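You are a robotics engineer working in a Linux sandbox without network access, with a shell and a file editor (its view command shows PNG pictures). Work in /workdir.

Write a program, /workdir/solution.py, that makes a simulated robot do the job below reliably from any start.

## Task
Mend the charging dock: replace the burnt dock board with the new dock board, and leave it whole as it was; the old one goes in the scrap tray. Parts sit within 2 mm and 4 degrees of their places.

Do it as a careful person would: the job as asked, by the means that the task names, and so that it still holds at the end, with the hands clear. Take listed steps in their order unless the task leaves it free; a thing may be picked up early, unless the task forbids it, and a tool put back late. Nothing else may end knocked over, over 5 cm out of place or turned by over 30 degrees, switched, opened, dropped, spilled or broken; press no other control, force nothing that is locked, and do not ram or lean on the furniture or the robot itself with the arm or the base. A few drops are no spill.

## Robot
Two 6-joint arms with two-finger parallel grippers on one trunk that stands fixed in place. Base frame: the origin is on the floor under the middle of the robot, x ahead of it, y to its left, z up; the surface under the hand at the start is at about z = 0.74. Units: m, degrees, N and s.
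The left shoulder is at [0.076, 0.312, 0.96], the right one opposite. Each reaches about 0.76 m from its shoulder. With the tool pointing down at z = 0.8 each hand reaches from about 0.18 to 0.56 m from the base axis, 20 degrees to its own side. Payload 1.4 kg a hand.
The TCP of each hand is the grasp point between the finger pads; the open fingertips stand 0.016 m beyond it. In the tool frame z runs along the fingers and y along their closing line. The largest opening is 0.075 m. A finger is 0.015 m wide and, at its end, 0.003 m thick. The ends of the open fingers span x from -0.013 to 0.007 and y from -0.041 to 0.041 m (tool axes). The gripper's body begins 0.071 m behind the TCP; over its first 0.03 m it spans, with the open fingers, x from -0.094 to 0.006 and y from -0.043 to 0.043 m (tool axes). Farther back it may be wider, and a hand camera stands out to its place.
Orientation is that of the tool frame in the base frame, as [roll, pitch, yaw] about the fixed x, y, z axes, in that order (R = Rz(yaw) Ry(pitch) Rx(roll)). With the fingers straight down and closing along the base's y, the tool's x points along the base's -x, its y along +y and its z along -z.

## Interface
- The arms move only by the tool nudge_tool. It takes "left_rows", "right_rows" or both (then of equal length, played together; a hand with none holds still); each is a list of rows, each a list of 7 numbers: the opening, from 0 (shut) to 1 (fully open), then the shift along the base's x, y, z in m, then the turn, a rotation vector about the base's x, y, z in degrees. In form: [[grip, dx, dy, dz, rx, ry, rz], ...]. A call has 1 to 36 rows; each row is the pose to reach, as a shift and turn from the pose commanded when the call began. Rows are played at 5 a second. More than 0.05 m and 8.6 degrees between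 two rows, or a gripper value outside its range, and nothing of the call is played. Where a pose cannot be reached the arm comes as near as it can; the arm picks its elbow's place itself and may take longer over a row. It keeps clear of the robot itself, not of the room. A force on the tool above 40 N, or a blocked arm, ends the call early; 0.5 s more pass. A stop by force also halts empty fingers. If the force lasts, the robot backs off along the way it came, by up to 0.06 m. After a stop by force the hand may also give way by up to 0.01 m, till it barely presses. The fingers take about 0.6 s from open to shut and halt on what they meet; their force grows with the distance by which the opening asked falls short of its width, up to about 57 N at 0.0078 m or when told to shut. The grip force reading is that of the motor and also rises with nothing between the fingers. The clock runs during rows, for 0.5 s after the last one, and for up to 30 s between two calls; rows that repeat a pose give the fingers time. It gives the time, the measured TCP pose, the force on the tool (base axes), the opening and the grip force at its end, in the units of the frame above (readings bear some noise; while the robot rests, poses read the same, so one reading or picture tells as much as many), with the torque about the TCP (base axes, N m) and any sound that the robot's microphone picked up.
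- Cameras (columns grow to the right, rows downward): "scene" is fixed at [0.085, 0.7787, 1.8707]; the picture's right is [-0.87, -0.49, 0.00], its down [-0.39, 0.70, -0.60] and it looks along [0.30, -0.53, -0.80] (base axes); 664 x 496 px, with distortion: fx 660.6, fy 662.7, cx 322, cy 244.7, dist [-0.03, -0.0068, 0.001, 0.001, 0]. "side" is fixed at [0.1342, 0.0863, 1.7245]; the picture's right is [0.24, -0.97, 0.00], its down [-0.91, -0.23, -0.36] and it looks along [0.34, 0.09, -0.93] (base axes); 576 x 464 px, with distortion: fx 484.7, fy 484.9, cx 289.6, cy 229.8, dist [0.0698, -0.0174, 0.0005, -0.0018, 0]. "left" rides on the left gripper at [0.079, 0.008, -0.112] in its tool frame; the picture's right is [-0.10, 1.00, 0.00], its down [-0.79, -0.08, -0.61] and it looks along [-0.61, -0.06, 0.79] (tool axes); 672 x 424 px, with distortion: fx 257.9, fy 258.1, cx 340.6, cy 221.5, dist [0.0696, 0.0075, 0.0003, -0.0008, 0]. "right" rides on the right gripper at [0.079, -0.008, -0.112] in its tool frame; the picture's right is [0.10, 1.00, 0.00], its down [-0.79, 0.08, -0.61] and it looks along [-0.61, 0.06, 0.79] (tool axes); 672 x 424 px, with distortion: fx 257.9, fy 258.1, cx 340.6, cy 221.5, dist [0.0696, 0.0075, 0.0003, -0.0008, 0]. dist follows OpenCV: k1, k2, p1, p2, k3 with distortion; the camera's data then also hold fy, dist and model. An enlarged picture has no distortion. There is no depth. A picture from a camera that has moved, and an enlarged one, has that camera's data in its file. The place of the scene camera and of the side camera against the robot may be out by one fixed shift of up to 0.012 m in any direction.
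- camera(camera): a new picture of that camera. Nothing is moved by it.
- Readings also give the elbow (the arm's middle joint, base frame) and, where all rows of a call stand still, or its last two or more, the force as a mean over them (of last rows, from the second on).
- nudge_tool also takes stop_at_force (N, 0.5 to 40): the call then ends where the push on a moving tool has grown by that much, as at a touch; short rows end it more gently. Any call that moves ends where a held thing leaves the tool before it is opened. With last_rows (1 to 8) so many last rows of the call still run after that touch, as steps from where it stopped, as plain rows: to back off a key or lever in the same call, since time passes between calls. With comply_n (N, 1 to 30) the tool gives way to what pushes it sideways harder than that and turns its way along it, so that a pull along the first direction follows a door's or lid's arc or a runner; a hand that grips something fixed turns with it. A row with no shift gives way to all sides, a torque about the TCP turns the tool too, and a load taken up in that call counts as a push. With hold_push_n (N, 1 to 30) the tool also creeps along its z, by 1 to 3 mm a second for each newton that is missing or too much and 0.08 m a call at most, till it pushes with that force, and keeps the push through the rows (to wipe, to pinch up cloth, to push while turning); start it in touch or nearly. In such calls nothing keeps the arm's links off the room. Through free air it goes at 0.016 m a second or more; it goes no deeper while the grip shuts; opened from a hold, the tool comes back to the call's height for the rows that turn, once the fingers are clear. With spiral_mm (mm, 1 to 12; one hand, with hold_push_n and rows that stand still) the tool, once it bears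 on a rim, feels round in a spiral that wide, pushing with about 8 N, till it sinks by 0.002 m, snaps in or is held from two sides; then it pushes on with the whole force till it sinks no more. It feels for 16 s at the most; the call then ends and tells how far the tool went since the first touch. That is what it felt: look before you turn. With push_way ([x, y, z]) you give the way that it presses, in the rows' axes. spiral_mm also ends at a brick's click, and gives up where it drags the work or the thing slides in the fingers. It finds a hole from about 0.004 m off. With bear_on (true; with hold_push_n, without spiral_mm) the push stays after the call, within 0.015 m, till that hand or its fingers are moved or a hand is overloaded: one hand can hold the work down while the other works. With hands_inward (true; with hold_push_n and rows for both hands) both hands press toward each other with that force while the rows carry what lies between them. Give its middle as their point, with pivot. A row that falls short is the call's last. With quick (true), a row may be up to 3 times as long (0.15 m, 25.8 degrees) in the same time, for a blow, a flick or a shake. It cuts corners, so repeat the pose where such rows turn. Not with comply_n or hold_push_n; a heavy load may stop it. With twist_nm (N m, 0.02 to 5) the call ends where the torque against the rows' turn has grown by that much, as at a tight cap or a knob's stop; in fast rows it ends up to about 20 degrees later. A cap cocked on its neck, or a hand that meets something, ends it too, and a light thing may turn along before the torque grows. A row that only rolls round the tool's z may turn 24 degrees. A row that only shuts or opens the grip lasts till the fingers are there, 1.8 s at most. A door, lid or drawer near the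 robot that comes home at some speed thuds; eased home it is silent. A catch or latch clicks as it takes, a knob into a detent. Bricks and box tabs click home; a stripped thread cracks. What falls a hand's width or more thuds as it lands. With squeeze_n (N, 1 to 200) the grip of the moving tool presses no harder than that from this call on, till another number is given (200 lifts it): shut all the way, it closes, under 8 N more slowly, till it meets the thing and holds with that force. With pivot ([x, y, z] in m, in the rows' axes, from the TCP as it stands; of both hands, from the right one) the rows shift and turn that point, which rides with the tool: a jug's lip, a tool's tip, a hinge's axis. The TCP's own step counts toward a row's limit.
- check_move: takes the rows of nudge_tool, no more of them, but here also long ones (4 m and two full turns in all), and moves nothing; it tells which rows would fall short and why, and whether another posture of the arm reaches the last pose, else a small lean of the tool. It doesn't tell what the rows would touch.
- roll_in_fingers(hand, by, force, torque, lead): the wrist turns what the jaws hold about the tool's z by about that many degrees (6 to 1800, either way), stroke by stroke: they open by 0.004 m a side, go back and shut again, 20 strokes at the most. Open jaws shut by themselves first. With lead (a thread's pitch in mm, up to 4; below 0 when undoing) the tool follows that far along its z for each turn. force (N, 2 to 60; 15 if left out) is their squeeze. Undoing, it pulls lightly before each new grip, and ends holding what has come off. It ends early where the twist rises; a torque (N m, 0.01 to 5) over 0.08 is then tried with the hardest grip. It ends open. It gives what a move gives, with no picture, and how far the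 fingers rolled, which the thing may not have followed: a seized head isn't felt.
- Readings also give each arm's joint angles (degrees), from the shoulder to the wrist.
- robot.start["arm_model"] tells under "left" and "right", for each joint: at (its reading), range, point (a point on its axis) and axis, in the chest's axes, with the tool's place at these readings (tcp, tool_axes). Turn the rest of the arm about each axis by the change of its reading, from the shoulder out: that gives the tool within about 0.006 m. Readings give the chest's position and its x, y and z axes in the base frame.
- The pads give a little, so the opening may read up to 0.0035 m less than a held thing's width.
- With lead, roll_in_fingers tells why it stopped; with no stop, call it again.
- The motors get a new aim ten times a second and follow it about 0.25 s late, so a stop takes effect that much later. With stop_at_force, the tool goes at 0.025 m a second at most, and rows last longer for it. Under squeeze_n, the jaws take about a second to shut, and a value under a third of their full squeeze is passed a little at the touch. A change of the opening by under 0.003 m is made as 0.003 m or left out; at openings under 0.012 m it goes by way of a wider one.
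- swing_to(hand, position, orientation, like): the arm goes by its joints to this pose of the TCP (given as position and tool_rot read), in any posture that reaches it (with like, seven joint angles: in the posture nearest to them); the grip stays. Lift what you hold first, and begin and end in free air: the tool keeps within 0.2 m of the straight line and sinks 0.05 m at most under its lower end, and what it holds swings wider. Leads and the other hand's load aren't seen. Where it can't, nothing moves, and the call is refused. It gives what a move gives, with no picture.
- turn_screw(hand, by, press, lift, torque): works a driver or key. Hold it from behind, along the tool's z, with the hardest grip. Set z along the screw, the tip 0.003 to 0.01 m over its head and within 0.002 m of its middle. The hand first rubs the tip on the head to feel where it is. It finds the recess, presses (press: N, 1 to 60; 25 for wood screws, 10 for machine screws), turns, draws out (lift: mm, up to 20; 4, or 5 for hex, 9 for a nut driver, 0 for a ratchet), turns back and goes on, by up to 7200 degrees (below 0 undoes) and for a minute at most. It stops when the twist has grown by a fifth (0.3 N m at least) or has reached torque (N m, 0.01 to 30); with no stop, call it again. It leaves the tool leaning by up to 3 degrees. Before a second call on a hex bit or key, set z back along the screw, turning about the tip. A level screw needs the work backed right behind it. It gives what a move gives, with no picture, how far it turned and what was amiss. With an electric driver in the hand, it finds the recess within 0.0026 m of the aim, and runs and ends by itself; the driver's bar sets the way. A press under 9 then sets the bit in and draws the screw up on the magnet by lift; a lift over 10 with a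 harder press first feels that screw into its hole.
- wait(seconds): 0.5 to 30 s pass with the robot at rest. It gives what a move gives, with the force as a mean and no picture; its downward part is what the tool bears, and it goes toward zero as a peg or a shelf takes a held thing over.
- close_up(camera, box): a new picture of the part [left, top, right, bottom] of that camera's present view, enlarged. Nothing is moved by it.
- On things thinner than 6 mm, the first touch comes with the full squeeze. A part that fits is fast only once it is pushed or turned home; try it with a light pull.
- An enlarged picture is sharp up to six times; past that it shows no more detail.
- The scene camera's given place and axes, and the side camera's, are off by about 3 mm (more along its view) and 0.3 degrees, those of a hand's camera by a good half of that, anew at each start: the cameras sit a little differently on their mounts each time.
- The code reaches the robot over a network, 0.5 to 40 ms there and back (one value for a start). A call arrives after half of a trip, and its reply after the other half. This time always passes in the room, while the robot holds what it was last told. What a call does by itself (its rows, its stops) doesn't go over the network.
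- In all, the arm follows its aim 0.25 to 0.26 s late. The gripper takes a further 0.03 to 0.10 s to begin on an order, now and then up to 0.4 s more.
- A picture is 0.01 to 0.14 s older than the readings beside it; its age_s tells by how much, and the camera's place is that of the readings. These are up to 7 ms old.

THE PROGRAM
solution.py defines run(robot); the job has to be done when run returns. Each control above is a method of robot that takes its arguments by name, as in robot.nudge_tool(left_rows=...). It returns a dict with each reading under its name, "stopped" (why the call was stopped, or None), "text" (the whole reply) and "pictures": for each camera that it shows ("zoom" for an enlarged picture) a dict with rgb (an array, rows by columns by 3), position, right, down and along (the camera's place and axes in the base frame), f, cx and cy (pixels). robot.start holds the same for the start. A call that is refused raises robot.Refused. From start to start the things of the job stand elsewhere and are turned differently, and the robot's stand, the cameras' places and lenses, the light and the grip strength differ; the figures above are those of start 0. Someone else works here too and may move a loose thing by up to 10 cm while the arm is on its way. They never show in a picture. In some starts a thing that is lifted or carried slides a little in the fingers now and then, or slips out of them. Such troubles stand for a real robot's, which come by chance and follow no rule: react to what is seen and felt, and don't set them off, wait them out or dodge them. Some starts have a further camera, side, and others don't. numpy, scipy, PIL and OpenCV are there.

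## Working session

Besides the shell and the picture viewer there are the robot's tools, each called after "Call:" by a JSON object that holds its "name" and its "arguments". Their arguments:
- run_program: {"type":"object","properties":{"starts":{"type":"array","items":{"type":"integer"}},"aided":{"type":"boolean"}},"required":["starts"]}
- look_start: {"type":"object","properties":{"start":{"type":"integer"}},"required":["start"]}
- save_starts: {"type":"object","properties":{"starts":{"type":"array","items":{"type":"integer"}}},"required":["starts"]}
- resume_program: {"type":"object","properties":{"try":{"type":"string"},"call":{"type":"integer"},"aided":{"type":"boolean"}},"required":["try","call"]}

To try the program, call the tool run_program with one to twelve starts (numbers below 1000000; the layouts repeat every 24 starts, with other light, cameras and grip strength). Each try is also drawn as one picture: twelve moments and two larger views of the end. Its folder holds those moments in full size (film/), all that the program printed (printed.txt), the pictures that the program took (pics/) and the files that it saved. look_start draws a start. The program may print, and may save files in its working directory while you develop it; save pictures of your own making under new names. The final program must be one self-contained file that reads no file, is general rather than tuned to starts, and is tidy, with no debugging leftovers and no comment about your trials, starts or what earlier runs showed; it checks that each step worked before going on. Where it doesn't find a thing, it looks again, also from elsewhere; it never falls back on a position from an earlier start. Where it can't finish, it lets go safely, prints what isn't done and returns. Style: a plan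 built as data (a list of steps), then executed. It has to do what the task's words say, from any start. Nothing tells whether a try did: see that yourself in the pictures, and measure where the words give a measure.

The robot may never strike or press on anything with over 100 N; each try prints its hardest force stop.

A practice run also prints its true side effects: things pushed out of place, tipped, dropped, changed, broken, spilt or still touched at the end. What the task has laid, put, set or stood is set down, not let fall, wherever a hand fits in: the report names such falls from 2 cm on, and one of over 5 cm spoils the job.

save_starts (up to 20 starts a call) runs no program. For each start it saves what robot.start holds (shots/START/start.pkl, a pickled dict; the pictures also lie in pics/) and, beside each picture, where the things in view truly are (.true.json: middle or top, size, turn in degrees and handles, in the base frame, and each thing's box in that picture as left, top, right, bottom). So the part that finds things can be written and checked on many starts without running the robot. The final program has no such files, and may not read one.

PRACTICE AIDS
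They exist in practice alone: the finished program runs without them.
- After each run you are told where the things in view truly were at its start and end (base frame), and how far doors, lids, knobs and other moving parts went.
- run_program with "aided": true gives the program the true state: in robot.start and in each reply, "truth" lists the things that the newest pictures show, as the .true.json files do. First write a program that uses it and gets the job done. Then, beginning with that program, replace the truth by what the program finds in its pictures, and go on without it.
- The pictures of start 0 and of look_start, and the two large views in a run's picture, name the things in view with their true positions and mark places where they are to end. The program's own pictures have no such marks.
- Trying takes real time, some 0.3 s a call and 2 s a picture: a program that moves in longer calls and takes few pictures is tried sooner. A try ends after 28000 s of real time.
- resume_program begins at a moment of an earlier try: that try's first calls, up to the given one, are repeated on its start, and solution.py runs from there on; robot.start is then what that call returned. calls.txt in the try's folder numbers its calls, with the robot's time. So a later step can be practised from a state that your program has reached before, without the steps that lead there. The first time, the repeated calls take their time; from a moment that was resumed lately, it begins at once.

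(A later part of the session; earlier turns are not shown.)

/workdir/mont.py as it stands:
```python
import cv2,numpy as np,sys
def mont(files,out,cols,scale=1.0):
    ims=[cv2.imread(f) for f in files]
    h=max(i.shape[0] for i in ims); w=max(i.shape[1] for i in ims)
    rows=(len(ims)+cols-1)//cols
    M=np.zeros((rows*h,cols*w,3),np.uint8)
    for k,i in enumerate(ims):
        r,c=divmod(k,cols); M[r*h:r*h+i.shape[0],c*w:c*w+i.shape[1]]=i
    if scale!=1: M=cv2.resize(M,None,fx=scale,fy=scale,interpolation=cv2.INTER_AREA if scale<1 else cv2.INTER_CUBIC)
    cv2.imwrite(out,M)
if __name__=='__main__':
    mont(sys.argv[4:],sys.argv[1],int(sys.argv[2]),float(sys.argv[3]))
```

View /workdir/v/m.png

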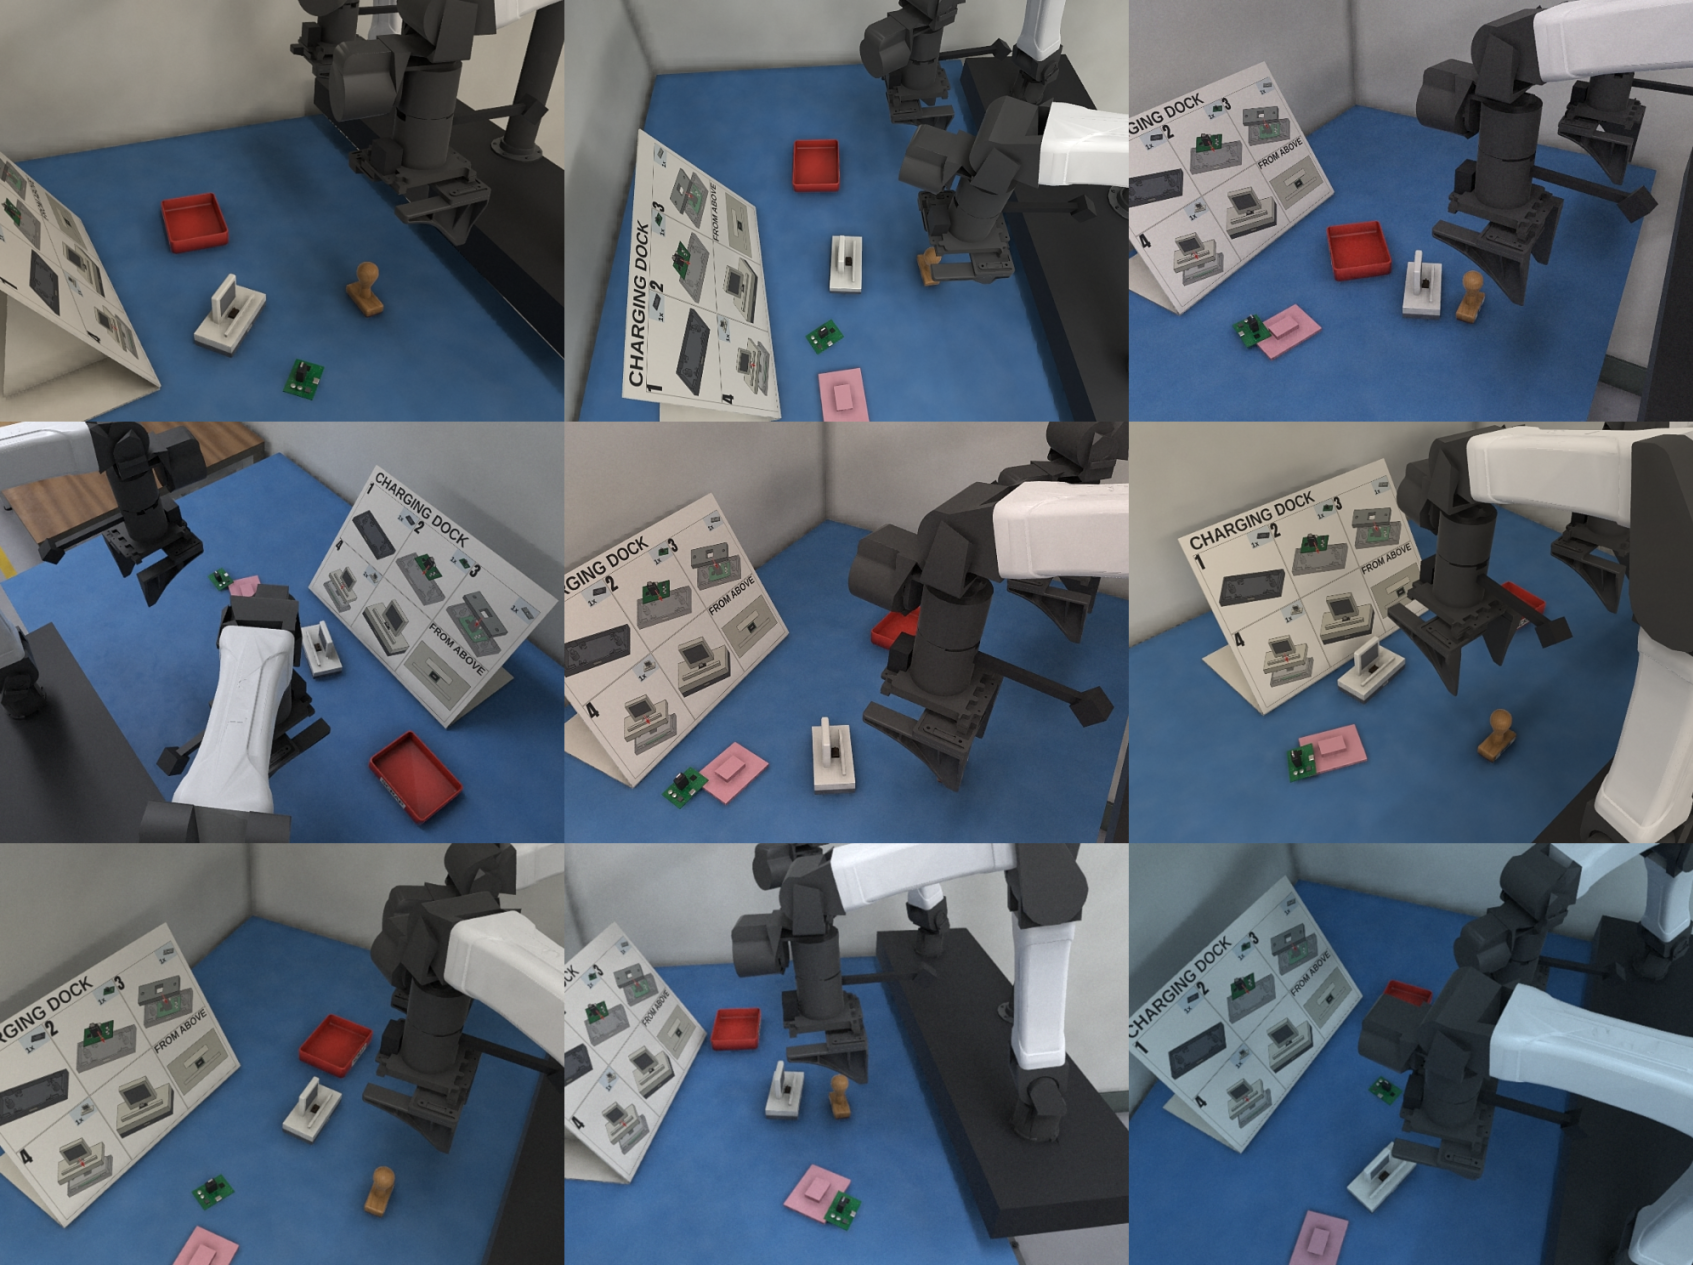

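```bash
cd /workdir; cat > solution.py <<'E'
def run(robot):
    for box in ([262,0,512,190],[275,20,395,115],[345,35,435,120],[405,55,505,140],[268,75,348,150],[325,90,400,170],[385,105,485,190],[295,180,391,257],[285,240,365,305],[185,180,270,245]):
        r=robot.close_up(camera='side',box=box)
        p=r['pictures']['zoom']
        print({k:(v if k!='rgb' else v.shape) for k,v in p.items()})
        print(r['text'][:300])
    r=robot.close_up(camera='scene',box=[255,210,365,292])
E
```

```text
(no output)
```

Call:
{"name": "run_program", "arguments": {"starts": [0]}}

```text
start 0: the program ran to its end; ended at 0 s after 11 calls; force stops 0; side effects: none; picture: runs/003_start0/film.png
truly, at the start (base frame, m): dock base middle [0.545, 0.067, 0.75], turned -50.0 degrees; new dock board middle [0.423, 0.079, 0.754], turned 150.0 degrees; dock cover middle [0.545, 0.067, 0.781], turned -50.0 degrees; burnt dock board middle [0.545, 0.067, 0.759], turned -50.0 degrees; dock scrap top [0.525, -0.17, 0.744], turned -93.0 degrees; rubber stamp middle [0.325, 0.1, 0.779], turned -86.0 degrees; scrap tray middle [0.525, -0.17, 0.754], turned -93.0 degrees; board rest middle [0.505, 0.32, 0.747], turned -86.0 degrees
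truly, at the end (base frame, m): dock base middle [0.545, 0.067, 0.75], turned -50.0 degrees; new dock board middle [0.423, 0.079, 0.754], turned 150.0 degrees; steel weight middle [0.545, 0.067, 0.755], turned -50.0 degrees; dock cover middle [0.545, 0.067, 0.781], turned -50.0 degrees; burnt dock board middle [0.545, 0.067, 0.759], turned -50.0 degrees; dock scrap top [0.525, -0.17, 0.744], turned -93.0 degrees; rubber stamp middle [0.325, 0.1, 0.779], turned -86.0 degrees; scrap tray middle [0.525, -0.17, 0.754], turned -93.0 degrees; board rest middle [0.505, 0.32, 0.747], turned -86.0 degrees
28, 'rgb': (461, 576, 3)}
4.83 times; it has an f, cx and cy of its own
{'position': array([0.1342, 0.0863, 1.7245]), 'right': array([ 0.2424, -0.9702,  0.    ]), 'down': array([-0.9069, -0.2266, -0.3552]), 'along': array([ 0.3446,  0.0861, -0.9348]), 'f': 2666.6, 'cx': -260.4, 'cy': 1060.0, 'age_s': 0.034, 'rgb': (461, 576, 3)}
5.50 times; it has an f, cx and cy of its own
{'position': array([0.1342, 0.0863, 1.7245]), 'right': array([ 0.2424, -0.9702,  0.    ]), 'down': array([-0.9069, -0.2266, -0.3552]), 'along': array([ 0.3446,  0.0861, -0.9348]), 'f': 2651.2, 'cx': -606.5, 'cy': 945.4, 'age_s': 0.041, 'rgb': (461, 576, 3)}
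5.47 times; it has an f, cx and cy of its own
{'position': array([0.1342, 0.0863, 1.7245]), 'right': array([ 0.2424, -0.9702,  0.    ]), 'down': array([-0.9069, -0.2266, -0.3552]), 'along': array([ 0.3446,  0.0861, -0.9348]), 'f': 3013.0, 'cx': 173.7, 'cy': 955.7, 'age_s': 0.038, 'rgb': (461, 576, 3)}
6.22 times; it has an f, cx and cy of its own
{'position': array([0.1342, 0.0863, 1.7245]), 'right': array([ 0.2424, -0.9702,  0.    ]), 'down': array([-0.9069, -0.2266, -0.3552]), 'along': array([ 0.3446,  0.0861, -0.9348]), 'f': 2810.5, 'cx': -133.5, 'cy': 806.1, 'age_s': 0.044, 'rgb': (461, 576, 3)}
5.80 times; it has an f, cx and cy of its own
{'position': array([0.1342, 0.0863, 1.7245]), 'right': array([ 0.2424, -0.9702,  0.    ]), 'down': array([-0.9069, -0.2266, -0.3552]), 'along': array([ 0.3446,  0.0861, -0.9348]), 'f': 2641.0, 'cx': -498.3, 'cy': 675.4, 'age_s': 0.031, 'rgb': (461, 576, 3)}
5.45 times; it has an f, cx and cy of its own
{'position': array([0.1342, 0.0863, 1.7245]), 'right': array([ 0.2424, -0.9702,  0.    ]), 'down': array([-0.9069, -0.2266, -0.3552]), 'along': array([ 0.3446,  0.0861, -0.9348]), 'f': 2902.1, 'cx': -31.4, 'cy': 297.9, 'age_s': 0.037, 'rgb': (461, 576, 3)}
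5.99 times; it has an f, cx and cy of its own
{'position': array([0.1342, 0.0863, 1.7245]), 'right': array([ 0.2424, -0.9702,  0.    ]), 'down': array([-0.9069, -0.2266, -0.3552]), 'along': array([ 0.3446,  0.0861, -0.9348]), 'f': 3445.5, 'cx': 36.5, 'cy': -72.6, 'age_s': 0.044, 'rgb': (461, 576, 3)}
7.11 times; it has an f, cx and cy of its own
{'position': array([0.1342, 0.0863, 1.7245]), 'right': array([ 0.2424, -0.9702,  0.    ]), 'down': array([-0.9069, -0.2266, -0.3552]), 'along': array([ 0.3446,  0.0861, -0.9348]), 'f': 3301.3, 'cx': 709.3, 'cy': 348.0, 'age_s': 0.041, 'rgb': (461, 576, 3)}
6.81 times; it has an f, cx and cy of its own
```

```bash
cd /workdir; ls runs/003_start0 runs/003_start0/pics; cat runs/003_start0/calls.txt; python3 mont.py v/m.png 3 1 runs/003_start0/pics/00[2-7]_zoom.png;  python3 mont.py v/m2.png 2 1 runs/003_start0/pics/00[89]_zoom.png runs/003_start0/pics/01*_zoom.png
```

```text
runs/003_start0:
calls.txt
film
film.png
pics
printed.txt
solution.py

runs/003_start0/pics:
000_left.json
000_left.png
000_right.json
000_right.png
000_scene.json
000_scene.png
000_side.json
000_side.png
001_zoom.json
001_zoom.png
002_zoom.json
002_zoom.png
003_zoom.json
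003_zoom.png
004_zoom.json
004_zoom.png
005_zoom.json
005_zoom.png
006_zoom.json
006_zoom.png
007_zoom.json
007_zoom.png
008_zoom.json
008_zoom.png
009_zoom.json
009_zoom.png
010_zoom.json
010_zoom.png
011_zoom.json
011_zoom.png
1 0.1 s close_up
2 0.1 s close_up
3 0.1 s close_up
4 0.2 s close_up
5 0.2 s close_up
6 0.2 s close_up
7 0.2 s close_up
8 0.3 s close_up
9 0.3 s close_up
10 0.4 s close_up
11 0.4 s close_up
```

View /workdir/v/m.png

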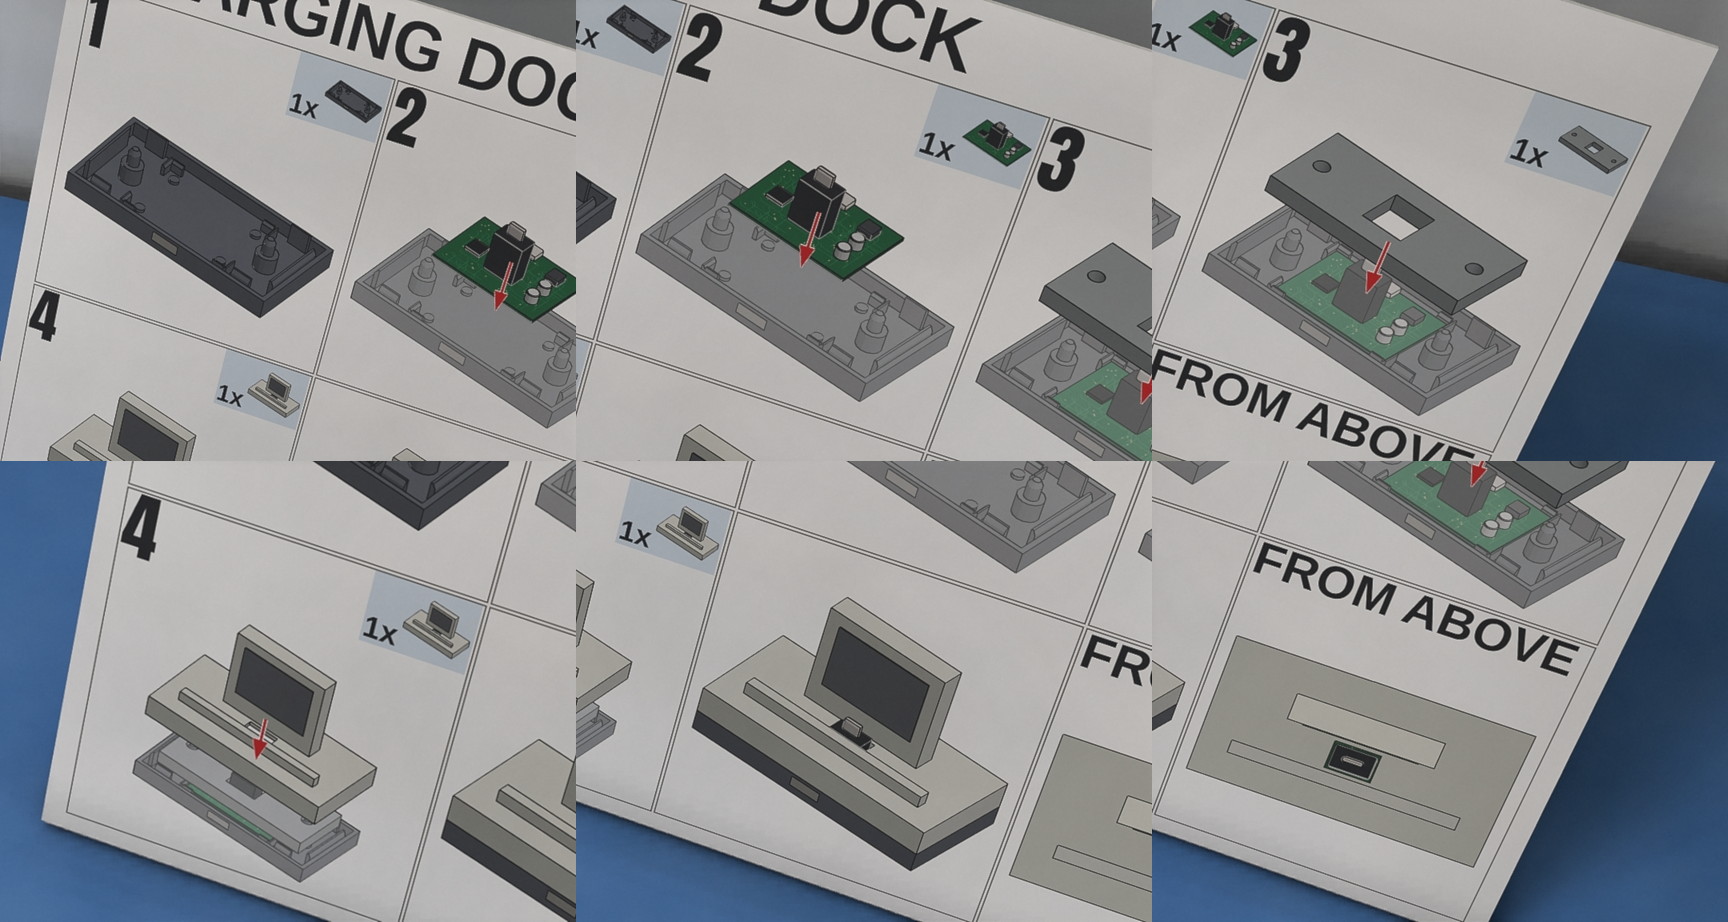

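View /workdir/v/m2.png

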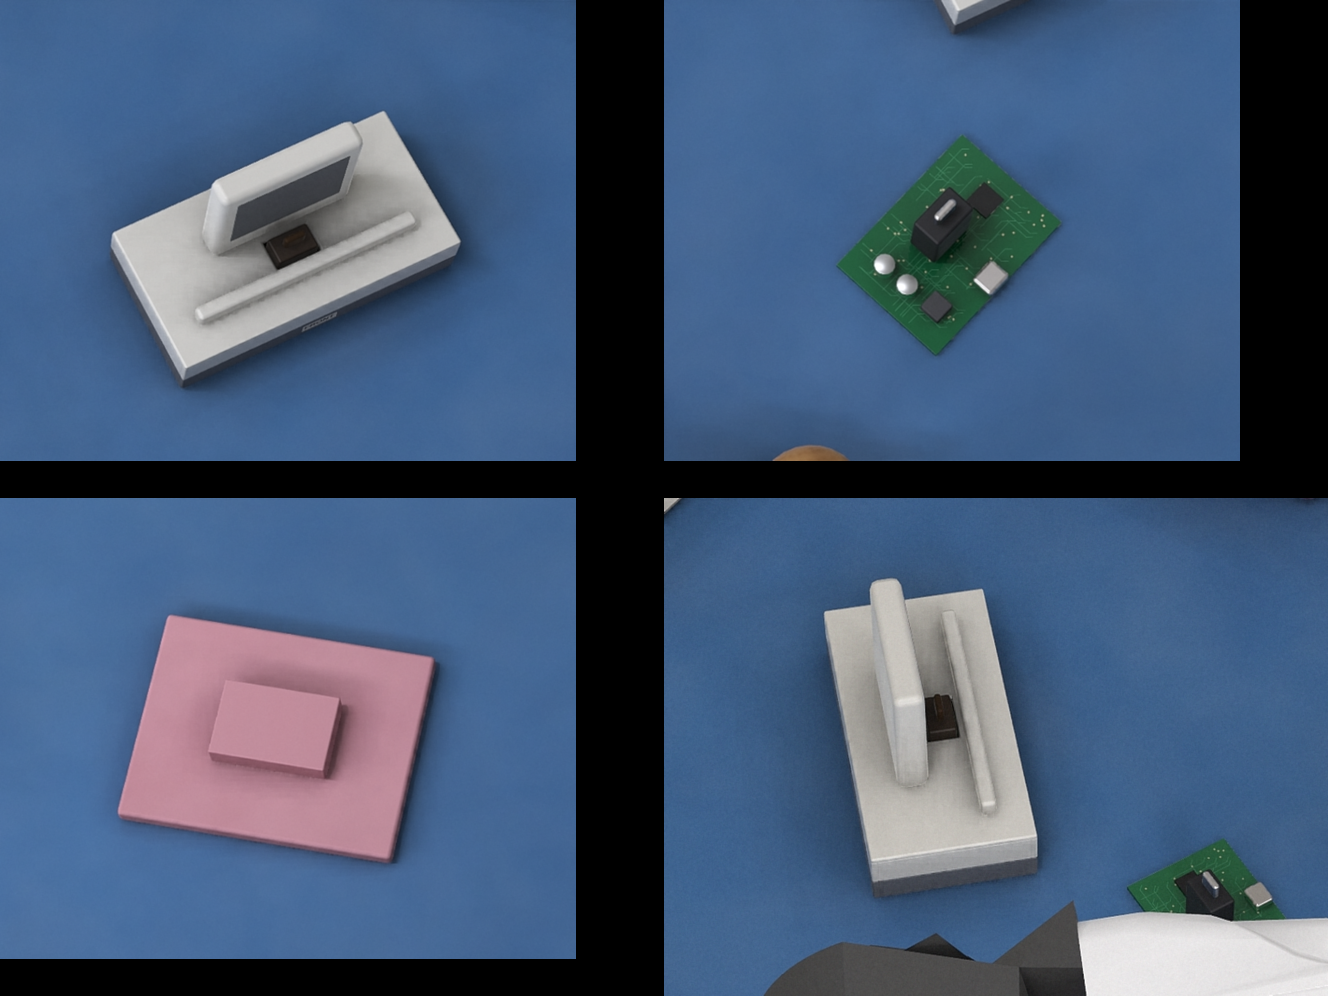

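```bash
cd /workdir; cat > kin.py <<'E'
import math
import numpy as np
import cv2
from scipy.spatial.transform import Rotation as Rot

def pose(R=None, p=(0, 0, 0)):
    T = np.eye(4)
    if R is not None:
        T[:3, :3] = R
    T[:3, 3] = p
    return T

def inv(T):
    return pose(T[:3, :3].T, -T[:3, :3].T @ T[:3, 3])

def rot(axis, deg):
    return Rot.from_euler(axis, deg, degrees=True).as_matrix()

def rotvec(R):
    return Rot.from_matrix(R).as_rotvec(degrees=True)

def from_rotvec(v):
    return Rot.from_rotvec(v, degrees=True).as_matrix()

def flat(x, y, z, yaw):
    return pose(rot('z', yaw), (x, y, z))

def read_pose(r, hand):
    return pose(Rot.from_euler('xyz', r[hand + '_tool_rot'], degrees=True).as_matrix(), r[hand + '_position'])

DOWN = np.diag([-1.0, 1.0, -1.0])
E
cat > exp1.py <<'E'
import time, pickle
def go(robot, st, hand, T, grip, step=0.03, **kw):
    cur = read_pose(st['r'], hand)
    d = T[:3, 3] - cur[:3, 3]; w = rotvec(T[:3, :3] @ cur[:3, :3].T)
    n = int(max(1, math.ceil(np.linalg.norm(d) / step), math.ceil(np.linalg.norm(w) / 7)))
    rows = [[grip, *(d * k / n), *(w * k / n)] for k in range(1, n + 1)]
    t=time.time()
    r = robot.nudge_tool(**{hand + '_rows': [[float(x) for x in q] for q in rows]}, **kw)
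    st['r'] = r
    now = read_pose(r, hand)
    print('go n', n, 'd', np.round(d*1000,1), 'err', np.round((now[:3, 3] - T[:3, 3]) * 1000, 1), np.round(rotvec(now[:3, :3] @ T[:3, :3].T), 1), 'F', r[hand + '_wrist_force'], r['stopped'], list(r['pictures']), round(time.time()-t,2), r['clock'])
    return r

def run(robot):
    st = {'r': robot.start}
    tr = {t['name']: t for t in robot.start['truth']} if isinstance(robot.start['truth'], list) else robot.start['truth']
    print(tr)
    d = tr['dock cover']
    D = flat(*d['centre'][:2], 0.74, d['yaw'])
    T = D @ pose(rot('z', 90) @ DOWN, (0, 0.01, 0.13))
    r = go(robot, st, 'left', T, 1)
    print(r['text'])
    print({k: v for k, v in r.items() if k not in ('text', 'pictures', 'truth')})
    for i in range(4):
        go(robot, st, 'left', T, 1)
    robot.camera(camera='left')
    robot.camera(camera='scene')
    robot.close_up(camera='left', box=[200, 100, 480, 276])
    for ax in range(3):
        for s in (1, -1):
            for i in range(6):
                row = [1, 0, 0, 0, 0, 0, 0]; row[1 + ax] = s * 0.001
                r = robot.nudge_tool(left_rows=[row])
                print(ax, s, np.round((np.array(r['left_position']) - T[:3, 3]) * 1000, 1), r['left_tool_rot'], r['left_wrist_force'], r['left_joint angles'])
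    print(robot.check_move(left_rows=[[1,0.3,0,0,0,0,0]])['text'])
E
cat kin.py exp1.py > solution.py
```

```text
(no output)
```

Call:
{"name": "run_program", "arguments": {"starts": [13], "aided": true}}

```text
start 13: the program ran to its end; ended at 31 s after 45 calls; force stops 0; side effects: none; picture: runs/004_start13/film.png
truly, at the start (base frame, m): dock base middle [0.441, 0.189, 0.75], turned -84.0 degrees; new dock board middle [0.494, 0.071, 0.754], turned -127.0 degrees; dock cover middle [0.441, 0.189, 0.781], turned -84.0 degrees; burnt dock board middle [0.441, 0.189, 0.759], turned -84.0 degrees; dock scrap top [0.525, -0.12, 0.744], turned -93.0 degrees; rubber stamp middle [0.325, 0.15, 0.779], turned -86.0 degrees; board rest middle [0.505, 0.37, 0.747], turned -86.0 degrees; scrap tray middle [0.525, -0.12, 0.754], turned -93.0 degrees
truly, at the end (base frame, m): dock base middle [0.441, 0.189, 0.75], turned -84.0 degrees; new dock board middle [0.494, 0.071, 0.754], turned -127.0 degrees; dock cover middle [0.441, 0.189, 0.781], turned -84.0 degrees; burnt dock board middle [0.441, 0.189, 0.759], turned -84.0 degrees; dock scrap top [0.525, -0.12, 0.744], turned -93.0 degrees; rubber stamp middle [0.325, 0.15, 0.779], turned -86.0 degrees; board rest middle [0.505, 0.37, 0.747], turned -86.0 degrees; leaflet middle [0.763, 0.255, 0.873], turned -107.0 degrees; scrap tray middle [0.525, -0.12, 0.754], turned -93.0 degrees
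 -173.9] [1.0, -0.9, -0.1] [13.6, 43.1, 0.0, 71.1, 66.4, 90.0, 19.7]
1 1 [-1.6  1.8 -3.3] [179.8, -0.7, -173.8] [1.0, -0.2, -0.2] [13.4, 43.1, 0.0, 71.4, 66.3, 90.0, 19.7]
1 1 [-1.7  1.7 -2.9] [179.8, -0.6, -173.9] [0.9, -0.1, 0.9] [13.4, 42.9, 0.0, 71.5, 66.2, 90.0, 19.6]
1 1 [-1.9  2.5 -3.3] [179.8, -0.6, -173.9] [0.1, 0.1, 0.2] [13.4, 42.9, 0.0, 71.5, 66.2, 90.0, 19.5]
1 1 [-2.   2.7 -3.2] [179.8, -0.5, -173.9] [1.3, -0.3, 0.6] [13.3, 42.8, 0.0, 71.7, 66.1, 90.0, 19.4]
1 -1 [-2.   2.7 -3.2] [179.8, -0.6, -173.9] [1.5, -0.5, 0.7] [13.3, 42.8, 0.0, 71.7, 66.1, 90.0, 19.4]
1 -1 [-2.4  2.1 -3.3] [179.8, -0.6, -174.0] [0.2, 0.0, 0.2] [13.4, 42.8, 0.0, 71.7, 66.1, 90.0, 19.5]
1 -1 [-2.4  1.1 -3. ] [179.8, -0.6, -174.1] [-0.3, 0.5, -0.3] [13.6, 42.8, 0.0, 71.7, 66.1, 90.0, 19.5]
1 -1 [-2.4  0.7 -2.9] [179.8, -0.5, -174.1] [0.5, 0.5, 0.1] [13.6, 42.8, 0.0, 71.7, 66.1, 90.0, 19.5]
1 -1 [-1.2  0.4 -1.8] [179.9, -0.3, -174.1] [0.9, -0.3, -0.4] [13.6, 42.8, 0.0, 71.4, 66.1, 90.0, 19.5]
1 -1 [-1.3 -0.2 -2.6] [179.9, -0.3, -174.1] [-2.4, 0.2, -0.2] [13.7, 42.8, 0.0, 71.4, 66.1, 90.0, 19.6]
2 1 [-0.9 -0.2 -1.4] [179.9, -0.3, -174.1] [-0.7, 0.7, -0.3] [13.7, 42.8, 0.0, 71.2, 66.2, 90.0, 19.6]
2 1 [-1.1 -0.2 -1. ] [179.9, -0.3, -174.1] [-0.5, 0.4, 0.2] [13.7, 42.8, 0.0, 71.2, 66.4, 90.0, 19.6]
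2 1 [-1.1 -0.2 -0.9] [179.9, -0.3, -174.1] [0.2, 0.3, -0.4] [13.7, 42.8, 0.0, 71.2, 66.4, 90.0, 19.6]
2 1 [-1.7  0.1 -0.2] [179.9, -0.5, -174.0] [-1.3, 0.8, -0.4] [13.7, 42.8, 0.0, 71.0, 66.7, 90.0, 19.6]
2 1 [-0.8 -0.3  2.1] [179.9, -0.3, -174.1] [-0.4, 0.7, -0.2] [13.7, 42.7, 0.0, 70.5, 67.0, 90.0, 19.6]
2 1 [-1.  -0.5  2.3] [179.9, -0.3, -174.0] [-0.5, 0.6, -1.1] [13.7, 42.7, 0.0, 70.5, 67.1, 90.0, 19.7]
2 -1 [-1.  -0.5  2.3] [179.9, -0.3, -174.0] [-0.9, 0.6, -1.0] [13.7, 42.7, 0.0, 70.5, 67.1, 90.0, 19.7]
2 -1 [-0.7 -0.4  2.3] [179.9, -0.3, -174.0] [0.3, 0.0, 0.0] [13.7, 42.7, 0.0, 70.5, 67.1, 90.0, 19.7]
2 -1 [-0.9 -0.6  1.8] [179.9, -0.3, -174.0] [0.7, -0.9, -0.4] [13.7, 42.8, 0.0, 70.6, 67.0, 90.0, 19.7]
2 -1 [-0.7 -0.6  1.4] [179.9, -0.2, -174.0] [0.1, 0.0, 0.4] [13.7, 42.8, 0.0, 70.7, 66.8, 90.0, 19.7]
2 -1 [-0.6 -0.4  1.4] [179.9, -0.2, -174.0] [0.7, -0.3, 0.9] [13.7, 42.8, 0.0, 70.7, 66.8, 90.0, 19.7]
2 -1 [-0.8 -0.7 -0.4] [179.9, -0.2, -174.0] [0.3, -0.2, -0.1] [13.7, 42.8, 0.0, 71.0, 66.4, 90.0, 19.7]
left hand would fall short: row 1 (row 1: joint 4 at its end (1 is at the shoulder); short by 0.232 m and 0.0 degrees; no clear posture reaches the last pose from here)
```

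```bash
cd /workdir; d=$(ls -d runs/* | tail -1); cat $d/printed.txt | cut -c1-900; ls $d/pics | wc -l
```

```text
{'dock base': {'name': 'dock base', 'centre': [0.441, 0.189, 0.75], 'size': [0.112, 0.058, 0.02], 'yaw': -84.0, 'tilt': 0, 'foot_top_z': [0.74, 0.76]}, 'new dock board': {'name': 'new dock board', 'centre': [0.494, 0.071, 0.754], 'size': [0.056, 0.04, 0.029], 'yaw': -127.0, 'tilt': 0, 'foot_top_z': [0.74, 0.768]}, 'dock cover': {'name': 'dock cover', 'centre': [0.441, 0.189, 0.781], 'size': [0.112, 0.058, 0.062], 'yaw': -84.0, 'tilt': 0, 'foot_top_z': [0.75, 0.812]}, 'burnt dock board': {'name': 'burnt dock board', 'centre': [0.441, 0.189, 0.759], 'size': [0.056, 0.04, 0.029], 'yaw': -84.0, 'tilt': 0, 'foot_top_z': [0.744, 0.773]}, 'dock scrap': {'name': 'dock scrap', 'top': [0.525, -0.12, 0.744], 'size': [0.124, 0.094], 'yaw': -93.0}, 'rubber stamp': {'name': 'rubber stamp', 'centre': [0.325, 0.15, 0.779], 'size': [0.062, 0.032, 0.078], 'yaw': -86.0, 'tilt': 0, 'foot_top_z': [0.74, 0.81
go n 7 d [149.6 -65.5 -97.6] err [-1.1  1.5  0.8] [-0.1 -0.3 -0. ] F [-2.6, 1.1, -0.3] None [] 1.06 2.0
clock: 2.0
left_position: [0.4498, 0.1915, 0.8708]
left_tool_rot: [-179.9, 0.3, -174.0]
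left_wrist_force: [-2.6, 1.1, -0.3]
left_ft_torque: [0.03, -0.04, 0.03]
left_grip_width: 0.075
left_grasp_force: 0.1
left_joint angles: [13.5, 41.9, 0.0, 72.2, 65.6, 90.0, 19.5]
left_elbow: [0.2509, 0.254, 1.1571]
right_position: [0.266, -0.0648, 0.9927]
right_tool_rot: [-179.6, 0.1, -179.9]
right_wrist_force: [-0.1, 0.5, 0.2]
right_ft_torque: [0.0, 0.01, 0.02]
right_grip_width: 0.075
right_grasp_force: 0.1
right_joint angles: [43.4, 15.9, 0.0, 83.5, 80.8, 90.3, 43.3]
right_elbow: [0.127, -0.237, 1.2139]
left joints allow a turn about the tool's z of: [140.0, -100.0]
chest position: [0.0002, -0.0, 0.9601]
chest axes: [[1.0, 0.0, 0.0], [0.0, 1.0, 0.0], [0.0, 0.0, 1.0]]
{'stopped': None, 'clock': 2.0, 'left_position': [0.4498, 0.1915, 0.8708], 'left_tool_rot': [-179.9, 0.3, -174.0], 'left_wrist_force': [-2.6, 1.1, -0.3], 'left_ft_torque': [0.03, -0.04, 0.03], 'left_grip_width': 0.075, 'left_grasp_force': 0.1, 'left_joint angles': [13.5, 41.9, 0.0, 72.2, 65.6, 90.0, 19.5], 'left_elbow': [0.2509, 0.254, 1.1571], 'right_position': [0.266, -0.0648, 0.9927], 'right_tool_rot': [-179.6, 0.1, -179.9], 'right_wrist_force': [-0.1, 0.5, 0.2], 'right_ft_torque': [0.0, 0.01, 0.02], 'right_grip_width': 0.075, 'right_grasp_force': 0.1, 'right_joint angles': [43.4, 15.9, 0.0, 83.5, 80.8, 90.3, 43.3], 'right_elbow': [0.127, -0.237, 1.2139], "left joints allow a turn about the tool's z of": [140.0, -100.0], 'chest position': [0.0002, -0.0, 0.9601], 'chest axes': [[1.0, 0.0, 0.0], [0.0, 1.0, 0.0], [0.0, 0.0, 1.0]]}
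go n 1 d [ 1.1 -1.5 -0.8] err [1.1 0.3 0. ] [-0.1 -0.1  0.1] F [-1.1, -0.1, 0.0] None [] 0.44 2.8
go n 1 d [-1.1 -0.3  0. ] err [ 1.1 -0.5  0.2] [-0.2 -0.1 -0. ] F [0.2, -0.4, 0.1] None [] 0.4 3.5
go n 1 d [-1.1  0.5 -0.2] err [-0.5 -0.   0.4] [0.1 0.3 0.1] F [0.6, 0.0, -0.2] None [] 0.39 4.2
go n 1 d [ 0.5  0.  -0.4] err [-0.8 -0.2  0. ] [ 0.1  0.4 -0. ] F [-0.9, 0.4, -0.2] None [] 0.39 4.9
0 1 [ 0.6 -0.3  0.4] [179.9, -0.3, -173.9] [0.9, -0.6, 0.0] [13.6, 43.1, 0.0, 70.3, 66.8, 90.0, 19.7]
0 1 [ 0.9 -0.4  0.1] [179.9, -0.4, -173.9] [-2.8, 1.2, -0.8] [13.6, 43.3, 0.0, 70.1, 67.0, 90.0, 19.7]
0 1 [ 1.9 -0.5  0.2] [179.9, -0.3, -173.9] [-1.1, -0.3, -0.3] [13.6, 43.5, 0.0, 69.7, 67.1, 90.0, 19.7]
0 1 [ 3.4 -1.1 -0.5] [-180.0, -0.2, -173.9] [-1.5, 0.0, 0.0] [13.6, 43.9, 0.0, 69.2, 67.2, 90.0, 19.7]
0 1 [ 4.8 -1.1 -0.4] [-180.0, -0.2, -173.9] [-2.1, -0.1, 0.1] [13.6, 44.2, 0.0, 68.6, 67.4, 90.0, 19.7]
0 1 [ 4.9 -1.2 -0.3] [-180.0, -0.2, -173.9] [-1.4, 0.2, -0.2] [13.6, 44.2, 0.0, 68.6, 67.4, 90.0, 19.7]
0 -1 [ 4.9 -1.2 -0.3] [-180.0, -0.2, -173.9] [-0.8, -0.2, -0.8] [13.6, 44.2, 0.0, 68.6, 67.4, 90.0, 19.7]
0 -1 [ 4.8 -1.6 -0.3] [-180.0, -0.2, -174.0] [2.6, 0.2, 0.1] [13.7, 44.2, 0.0, 68.6, 67.4, 90.0, 19.7]
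0 -1 [ 3.1 -1.1 -1.9] [179.8, -0.6, -173.9] [1.2, -0.6, -0.1] [13.6, 44.2, 0.0, 69.0, 67.4, 90.0, 19.7]
0 -1 [ 0.8 -0.7 -3.7] [179.8, -0.6, -174.0] [2.6, -0.3, 0.6] [13.7, 43.8, 0.0, 70.2, 66.7, 90.0, 19.7]
0 -1 [-0.2 -0.8 -3.2] [179.8, -0.6, -174.0] [-0.1, 0.6, -0.3] [13.7, 43.5, 0.0, 70.5, 66.6, 90.0, 19.7]
0 -1 [-0.6 -0.4 -3.1] [179.8, -0.6, -174.0] [0.3, -0.2, -0.3] [13.7, 43.3, 0.0, 70.8, 66.5, 90.0, 19.7]
1 1 [-1.4 -0.3 -3. ] [179.8, -0.6, -174.0] [1.2, -0.2, -0.1] [13.7, 43.2, 0.0, 71.0, 66.5, 90.0, 19.7]
1 1 [-1.4  0.5 -3. ] [179.8, -0.6, -173.9] [1.0, -0.9, -0.1] [13.6, 43.1, 0.0, 71.1, 66.4, 90.0, 19.7]
1 1 [-1.6  1.8 -3.3] [179.8, -0.7, -173.8] [1.0, -0.2, -0.2] [13.4, 43.1, 0.0, 71.4, 66.3, 90.0, 19.7]
1 1 [-1.7  1.7 -2.9] [179.8, -0.6, -173.9] [0.9, -0.1, 0.9] [13.4, 42.9, 0.0, 71.5, 66.2, 90.0, 19.6]
1 1 [-1.9  2.5 -3.3] [179.8, -0.6, -173.9] [0.1, 0.1, 0.2] [13.4, 42.9, 0.0, 71.5, 66.2, 90.0, 19.5]
1 1 [-2.   2.7 -3.2] [179.8, -0.5, -173.9] [1.3, -0.3, 0.6] [13.3, 42.8, 0.0, 71.7, 66.1, 90.0, 19.4]
1 -1 [-2.   2.7 -3.2] [179.8, -0.6, -173.9] [1.5, -0.5, 0.7] [13.3, 42.8, 0.0, 71.7, 66.1, 90.0, 19.4]
1 -1 [-2.4  2.1 -3.3] [179.8, -0.6, -174.0] [0.2, 0.0, 0.2] [13.4, 42.8, 0.0, 71.7, 66.1, 90.0, 19.5]
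1 -1 [-2.4  1.1 -3. ] [179.8, -0.6, -174.1] [-0.3, 0.5, -0.3] [13.6, 42.8, 0.0, 71.7, 66.1, 90.0, 19.5]
1 -1 [-2.4  0.7 -2.9] [179.8, -0.5, -174.1] [0.5, 0.5, 0.1] [13.6, 42.8, 0.0, 71.7, 66.1, 90.0, 19.5]
1 -1 [-1.2  0.4 -1.8] [179.9, -0.3, -174.1] [0.9, -0.3, -0.4] [13.6, 42.8, 0.0, 71.4, 66.1, 90.0, 19.5]
1 -1 [-1.3 -0.2 -2.6] [179.9, -0.3, -174.1] [-2.4, 0.2, -0.2] [13.7, 42.8, 0.0, 71.4, 66.1, 90.0, 19.6]
2 1 [-0.9 -0.2 -1.4] [179.9, -0.3, -174.1] [-0.7, 0.7, -0.3] [13.7, 42.8, 0.0, 71.2, 66.2, 90.0, 19.6]
2 1 [-1.1 -0.2 -1. ] [179.9, -0.3, -174.1] [-0.5, 0.4, 0.2] [13.7, 42.8, 0.0, 71.2, 66.4, 90.0, 19.6]
2 1 [-1.1 -0.2 -0.9] [179.9, -0.3, -174.1] [0.2, 0.3, -0.4] [13.7, 42.8, 0.0, 71.2, 66.4, 90.0, 19.6]
2 1 [-1.7  0.1 -0.2] [179.9, -0.5, -174.0] [-1.3, 0.8, -0.4] [13.7, 42.8, 0.0, 71.0, 66.7, 90.0, 19.6]
2 1 [-0.8 -0.3  2.1] [179.9, -0.3, -174.1] [-0.4, 0.7, -0.2] [13.7, 42.7, 0.0, 70.5, 67.0, 90.0, 19.6]
2 1 [-1.  -0.5  2.3] [179.9, -0.3, -174.0] [-0.5, 0.6, -1.1] [13.7, 42.7, 0.0, 70.5, 67.1, 90.0, 19.7]
2 -1 [-1.  -0.5  2.3] [179.9, -0.3, -174.0] [-0.9, 0.6, -1.0] [13.7, 42.7, 0.0, 70.5, 67.1, 90.0, 19.7]
2 -1 [-0.7 -0.4  2.3] [179.9, -0.3, -174.0] [0.3, 0.0, 0.0] [13.7, 42.7, 0.0, 70.5, 67.1, 90.0, 19.7]
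2 -1 [-0.9 -0.6  1.8] [179.9, -0.3, -174.0] [0.7, -0.9, -0.4] [13.7, 42.8, 0.0, 70.6, 67.0, 90.0, 19.7]
2 -1 [-0.7 -0.6  1.4] [179.9, -0.2, -174.0] [0.1, 0.0, 0.4] [13.7, 42.8, 0.0, 70.7, 66.8, 90.0, 19.7]
2 -1 [-0.6 -0.4  1.4] [179.9, -0.2, -174.0] [0.7, -0.3, 0.9] [13.7, 42.8, 0.0, 70.7, 66.8, 90.0, 19.7]
2 -1 [-0.8 -0.7 -0.4] [179.9, -0.2, -174.0] [0.3, -0.2, -0.1] [13.7, 42.8, 0.0, 71.0, 66.4, 90.0, 19.7]
left hand would fall short: row 1 (row 1: joint 4 at its end (1 is at the shoulder); short by 0.232 m and 0.0 degrees; no clear posture reaches the last pose from here)
14
```

```bash
cd /workdir; ls runs/004_start13/pics; python3 mont.py v/m.png 2 1 $(ls runs/004_start13/pics/*.png | grep -v 000_)
```

```text
000_left.json
000_left.png
000_right.json
000_right.png
000_scene.json
000_scene.png
000_side.json
000_side.png
006_left.json
006_left.png
007_scene.json
007_scene.png
008_zoom.json
008_zoom.png
```

View /workdir/v/m.png

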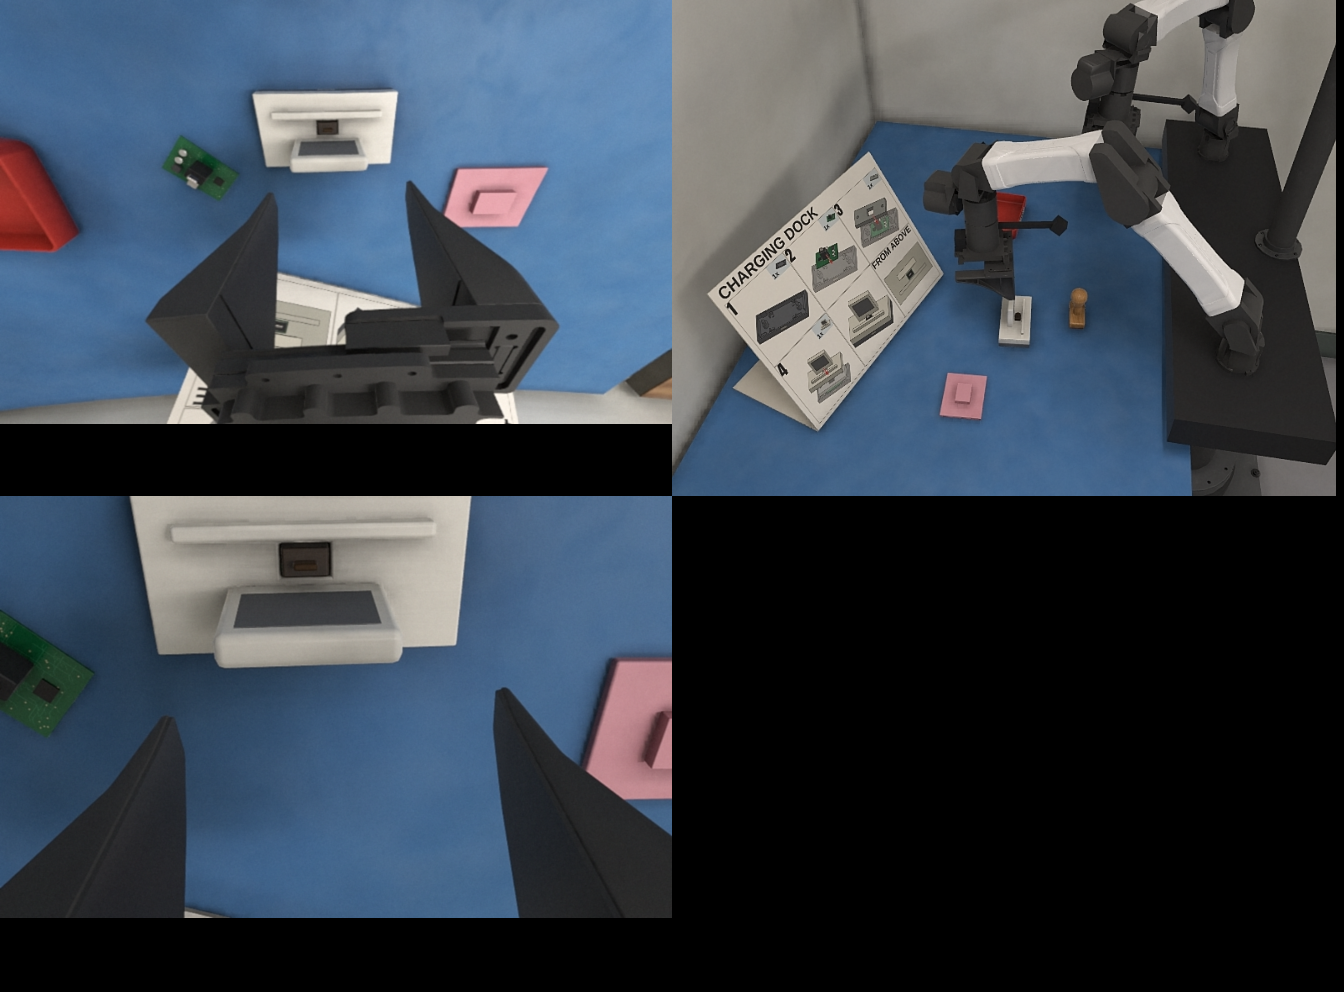

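```bash
cd /workdir; cat > dev.py <<'E'
"""development helpers (not part of the solution)"""
import json, glob, pickle, os
import numpy as np, cv2
from kin import *
def load(path):
    path = path.replace('.png','').replace('.json','')
    d = json.load(open(path + '.json'))
    d = {k: (np.array(v) if isinstance(v, list) else v) for k, v in d.items()}
    d['rgb'] = cv2.imread(path + '.png')[:, :, ::-1].copy()
    return d
def camT(p):
    R = np.stack([p['right'], p['down'], p['along']], 1)
    u, _, vt = np.linalg.svd(R)
    return pose(u @ vt, p['position'])
def K(p):
    return np.array([[p['f'], 0, p['cx']], [0, p.get('fy', p['f']), p['cy']], [0, 0, 1.]]), np.array(p.get('dist', [0]*5), float)
def pnp(p, P, uv):
    k, d = K(p)
    ok, r, t = cv2.solvePnP(np.array(P, float), np.array(uv, float), k, d, flags=cv2.SOLVEPNP_SQPNP)
    r, t = cv2.solvePnPRefineLM(np.array(P, float), np.array(uv, float), k, d, r, t)
    return pose(cv2.Rodrigues(r)[0], t.ravel())
def ray(p, Toc, uv):
    k, d = K(p)
    x = cv2.undistortPoints(np.array([[uv]], float), k, d).ravel()
    C = inv(Toc)
    return C[:3, 3], C[:3, :3] @ np.array([*x, 1])
def tri(rays):
    A = np.zeros((3, 3)); b = np.zeros(3)
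    for o, d in rays:
        d = d / np.linalg.norm(d); M = np.eye(3) - np.outer(d, d); A += M; b += M @ o
    return np.linalg.solve(A, b)
def onz(r, z):
    o, d = r
    return o + d * (z - o[2]) / d[2]
def last():
    return sorted(glob.glob('runs/*'))[-1]
E
python3 - <<'E'
from dev import *
np.set_printoptions(precision=1,suppress=True)
a=load('runs/003_start0/pics/008_zoom'); b=load('runs/003_start0/pics/011_zoom')
D=flat(.545,.067,.74,-50)
Ta=inv(camT(a))@D; Tb=inv(camT(b))@D
pts={'FL':((183,366),(1036-664,835-498)),'FR':((460,240),(983-664,590-498)),'BL':((111,238),(870-664,852-498)),'BR':((386,112),(824-664,611-498)),
'rest top L':((218,185),(908-664,698-498)),'rest top R':((354,126),(884-664,581-498)),'lip L':((198,313),(988-664,804-498)),'lipR':((412,216),(948-664,612-498)),'tower':((292,241),(940-664,708-498)),'FL bottom':((183,388),(1038-664,873-498))}
for n,(u,v) in pts.items(): print(n,tri([ray(a,Ta,u),ray(b,Tb,v)])*1000)
E
```

```text
FL [-62.6 -30.1  19.2]
FR [ 48.9 -31.   17.1]
BL [-62.4  25.4  21.3]
BR [50.4 25.9 15.8]
rest top L [-33.3   8.3  68.8]
rest top R [19.8  8.  66.8]
lip L [-49.6 -15.9  23.2]
lipR [ 36.4 -16.6  22.8]
tower [-7.1 -6.6 24.7]
FL bottom [-61.1 -30.7  -5.7]
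```

```bash
cd /workdir; python3 - <<'E'
from dev import *
np.set_printoptions(precision=1,suppress=True)
a=load('runs/004_start13/pics/006_left')
D=flat(.441,.189,.74,-84)
P=np.array([[-56,-29,22],[56,-29,22],[56,29,22],[-56,29,22]])/1000
uv=[(398,90),(252,91),(267,166),(391,163)]
T=pnp(a,P,uv)
Cw=D@inv(T); Cr=camT(a)
print((Cw[:3,3]-Cr[:3,3])*1000, rotvec(Cw[:3,:3]@Cr[:3,:3].T))
tool=pose(Rot.from_euler('xyz',[179.9,0.0,-173.9],degrees=True).as_matrix(),[0.4501,0.1898,0.870])
tt=Cw@inv(Cr)@tool
print((tt[:3,3]-tool[:3,3])*1000)
E
```

```text
[17.1 -1.6  5. ] [1.7 5.4 4.9]
[ 5.7  7.9 -1.7]
```

```bash
cd /workdir; cat > crop.py <<'E'
import cv2,sys,numpy as np
def crop(f,x0,y0,x1,y1,s,gamma=1.0,grid=20):
    im=cv2.imread(f)[y0:y1,x0:x1]
    im=(255*(im/255.)**gamma).astype(np.uint8)
    im=cv2.resize(im,None,fx=s,fy=s,interpolation=cv2.INTER_CUBIC)
    if grid:
      for x in range(-(-x0//grid)*grid,x1,grid):
        X=int((x-x0+.5)*s); cv2.line(im,(X,0),(X,8),(0,255,255),1); cv2.putText(im,str(x),(X-10,20),0,.35,(0,255,255),1)
        for y in range(-(-y0//grid)*grid,y1,grid): cv2.circle(im,(X,int((y-y0+.5)*s)),1,(0,255,255),-1)
      for y in range(-(-y0//grid)*grid,y1,grid):
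        Y=int((y-y0+.5)*s); cv2.line(im,(0,Y),(8,Y),(0,255,255),1); cv2.putText(im,str(y),(10,Y+4),0,.35,(0,255,255),1)
    return im
if __name__=='__main__':
    a=sys.argv
    cv2.imwrite(a[1],crop(a[2],*map(int,a[3:7]),float(a[7]),float(a[8]) if len(a)>8 else 1, int(a[9]) if len(a)>9 else 20))
E
python3 crop.py v/a.png runs/003_start0/pics/008_zoom.png 100 100 470 400 2.6; python3 crop.py v/b.png runs/003_start0/pics/011_zoom.png 140 70 400 410 2.3; python3 mont.py v/m.png 2 1 v/a.png v/b.png
```

```text
(no output)
```

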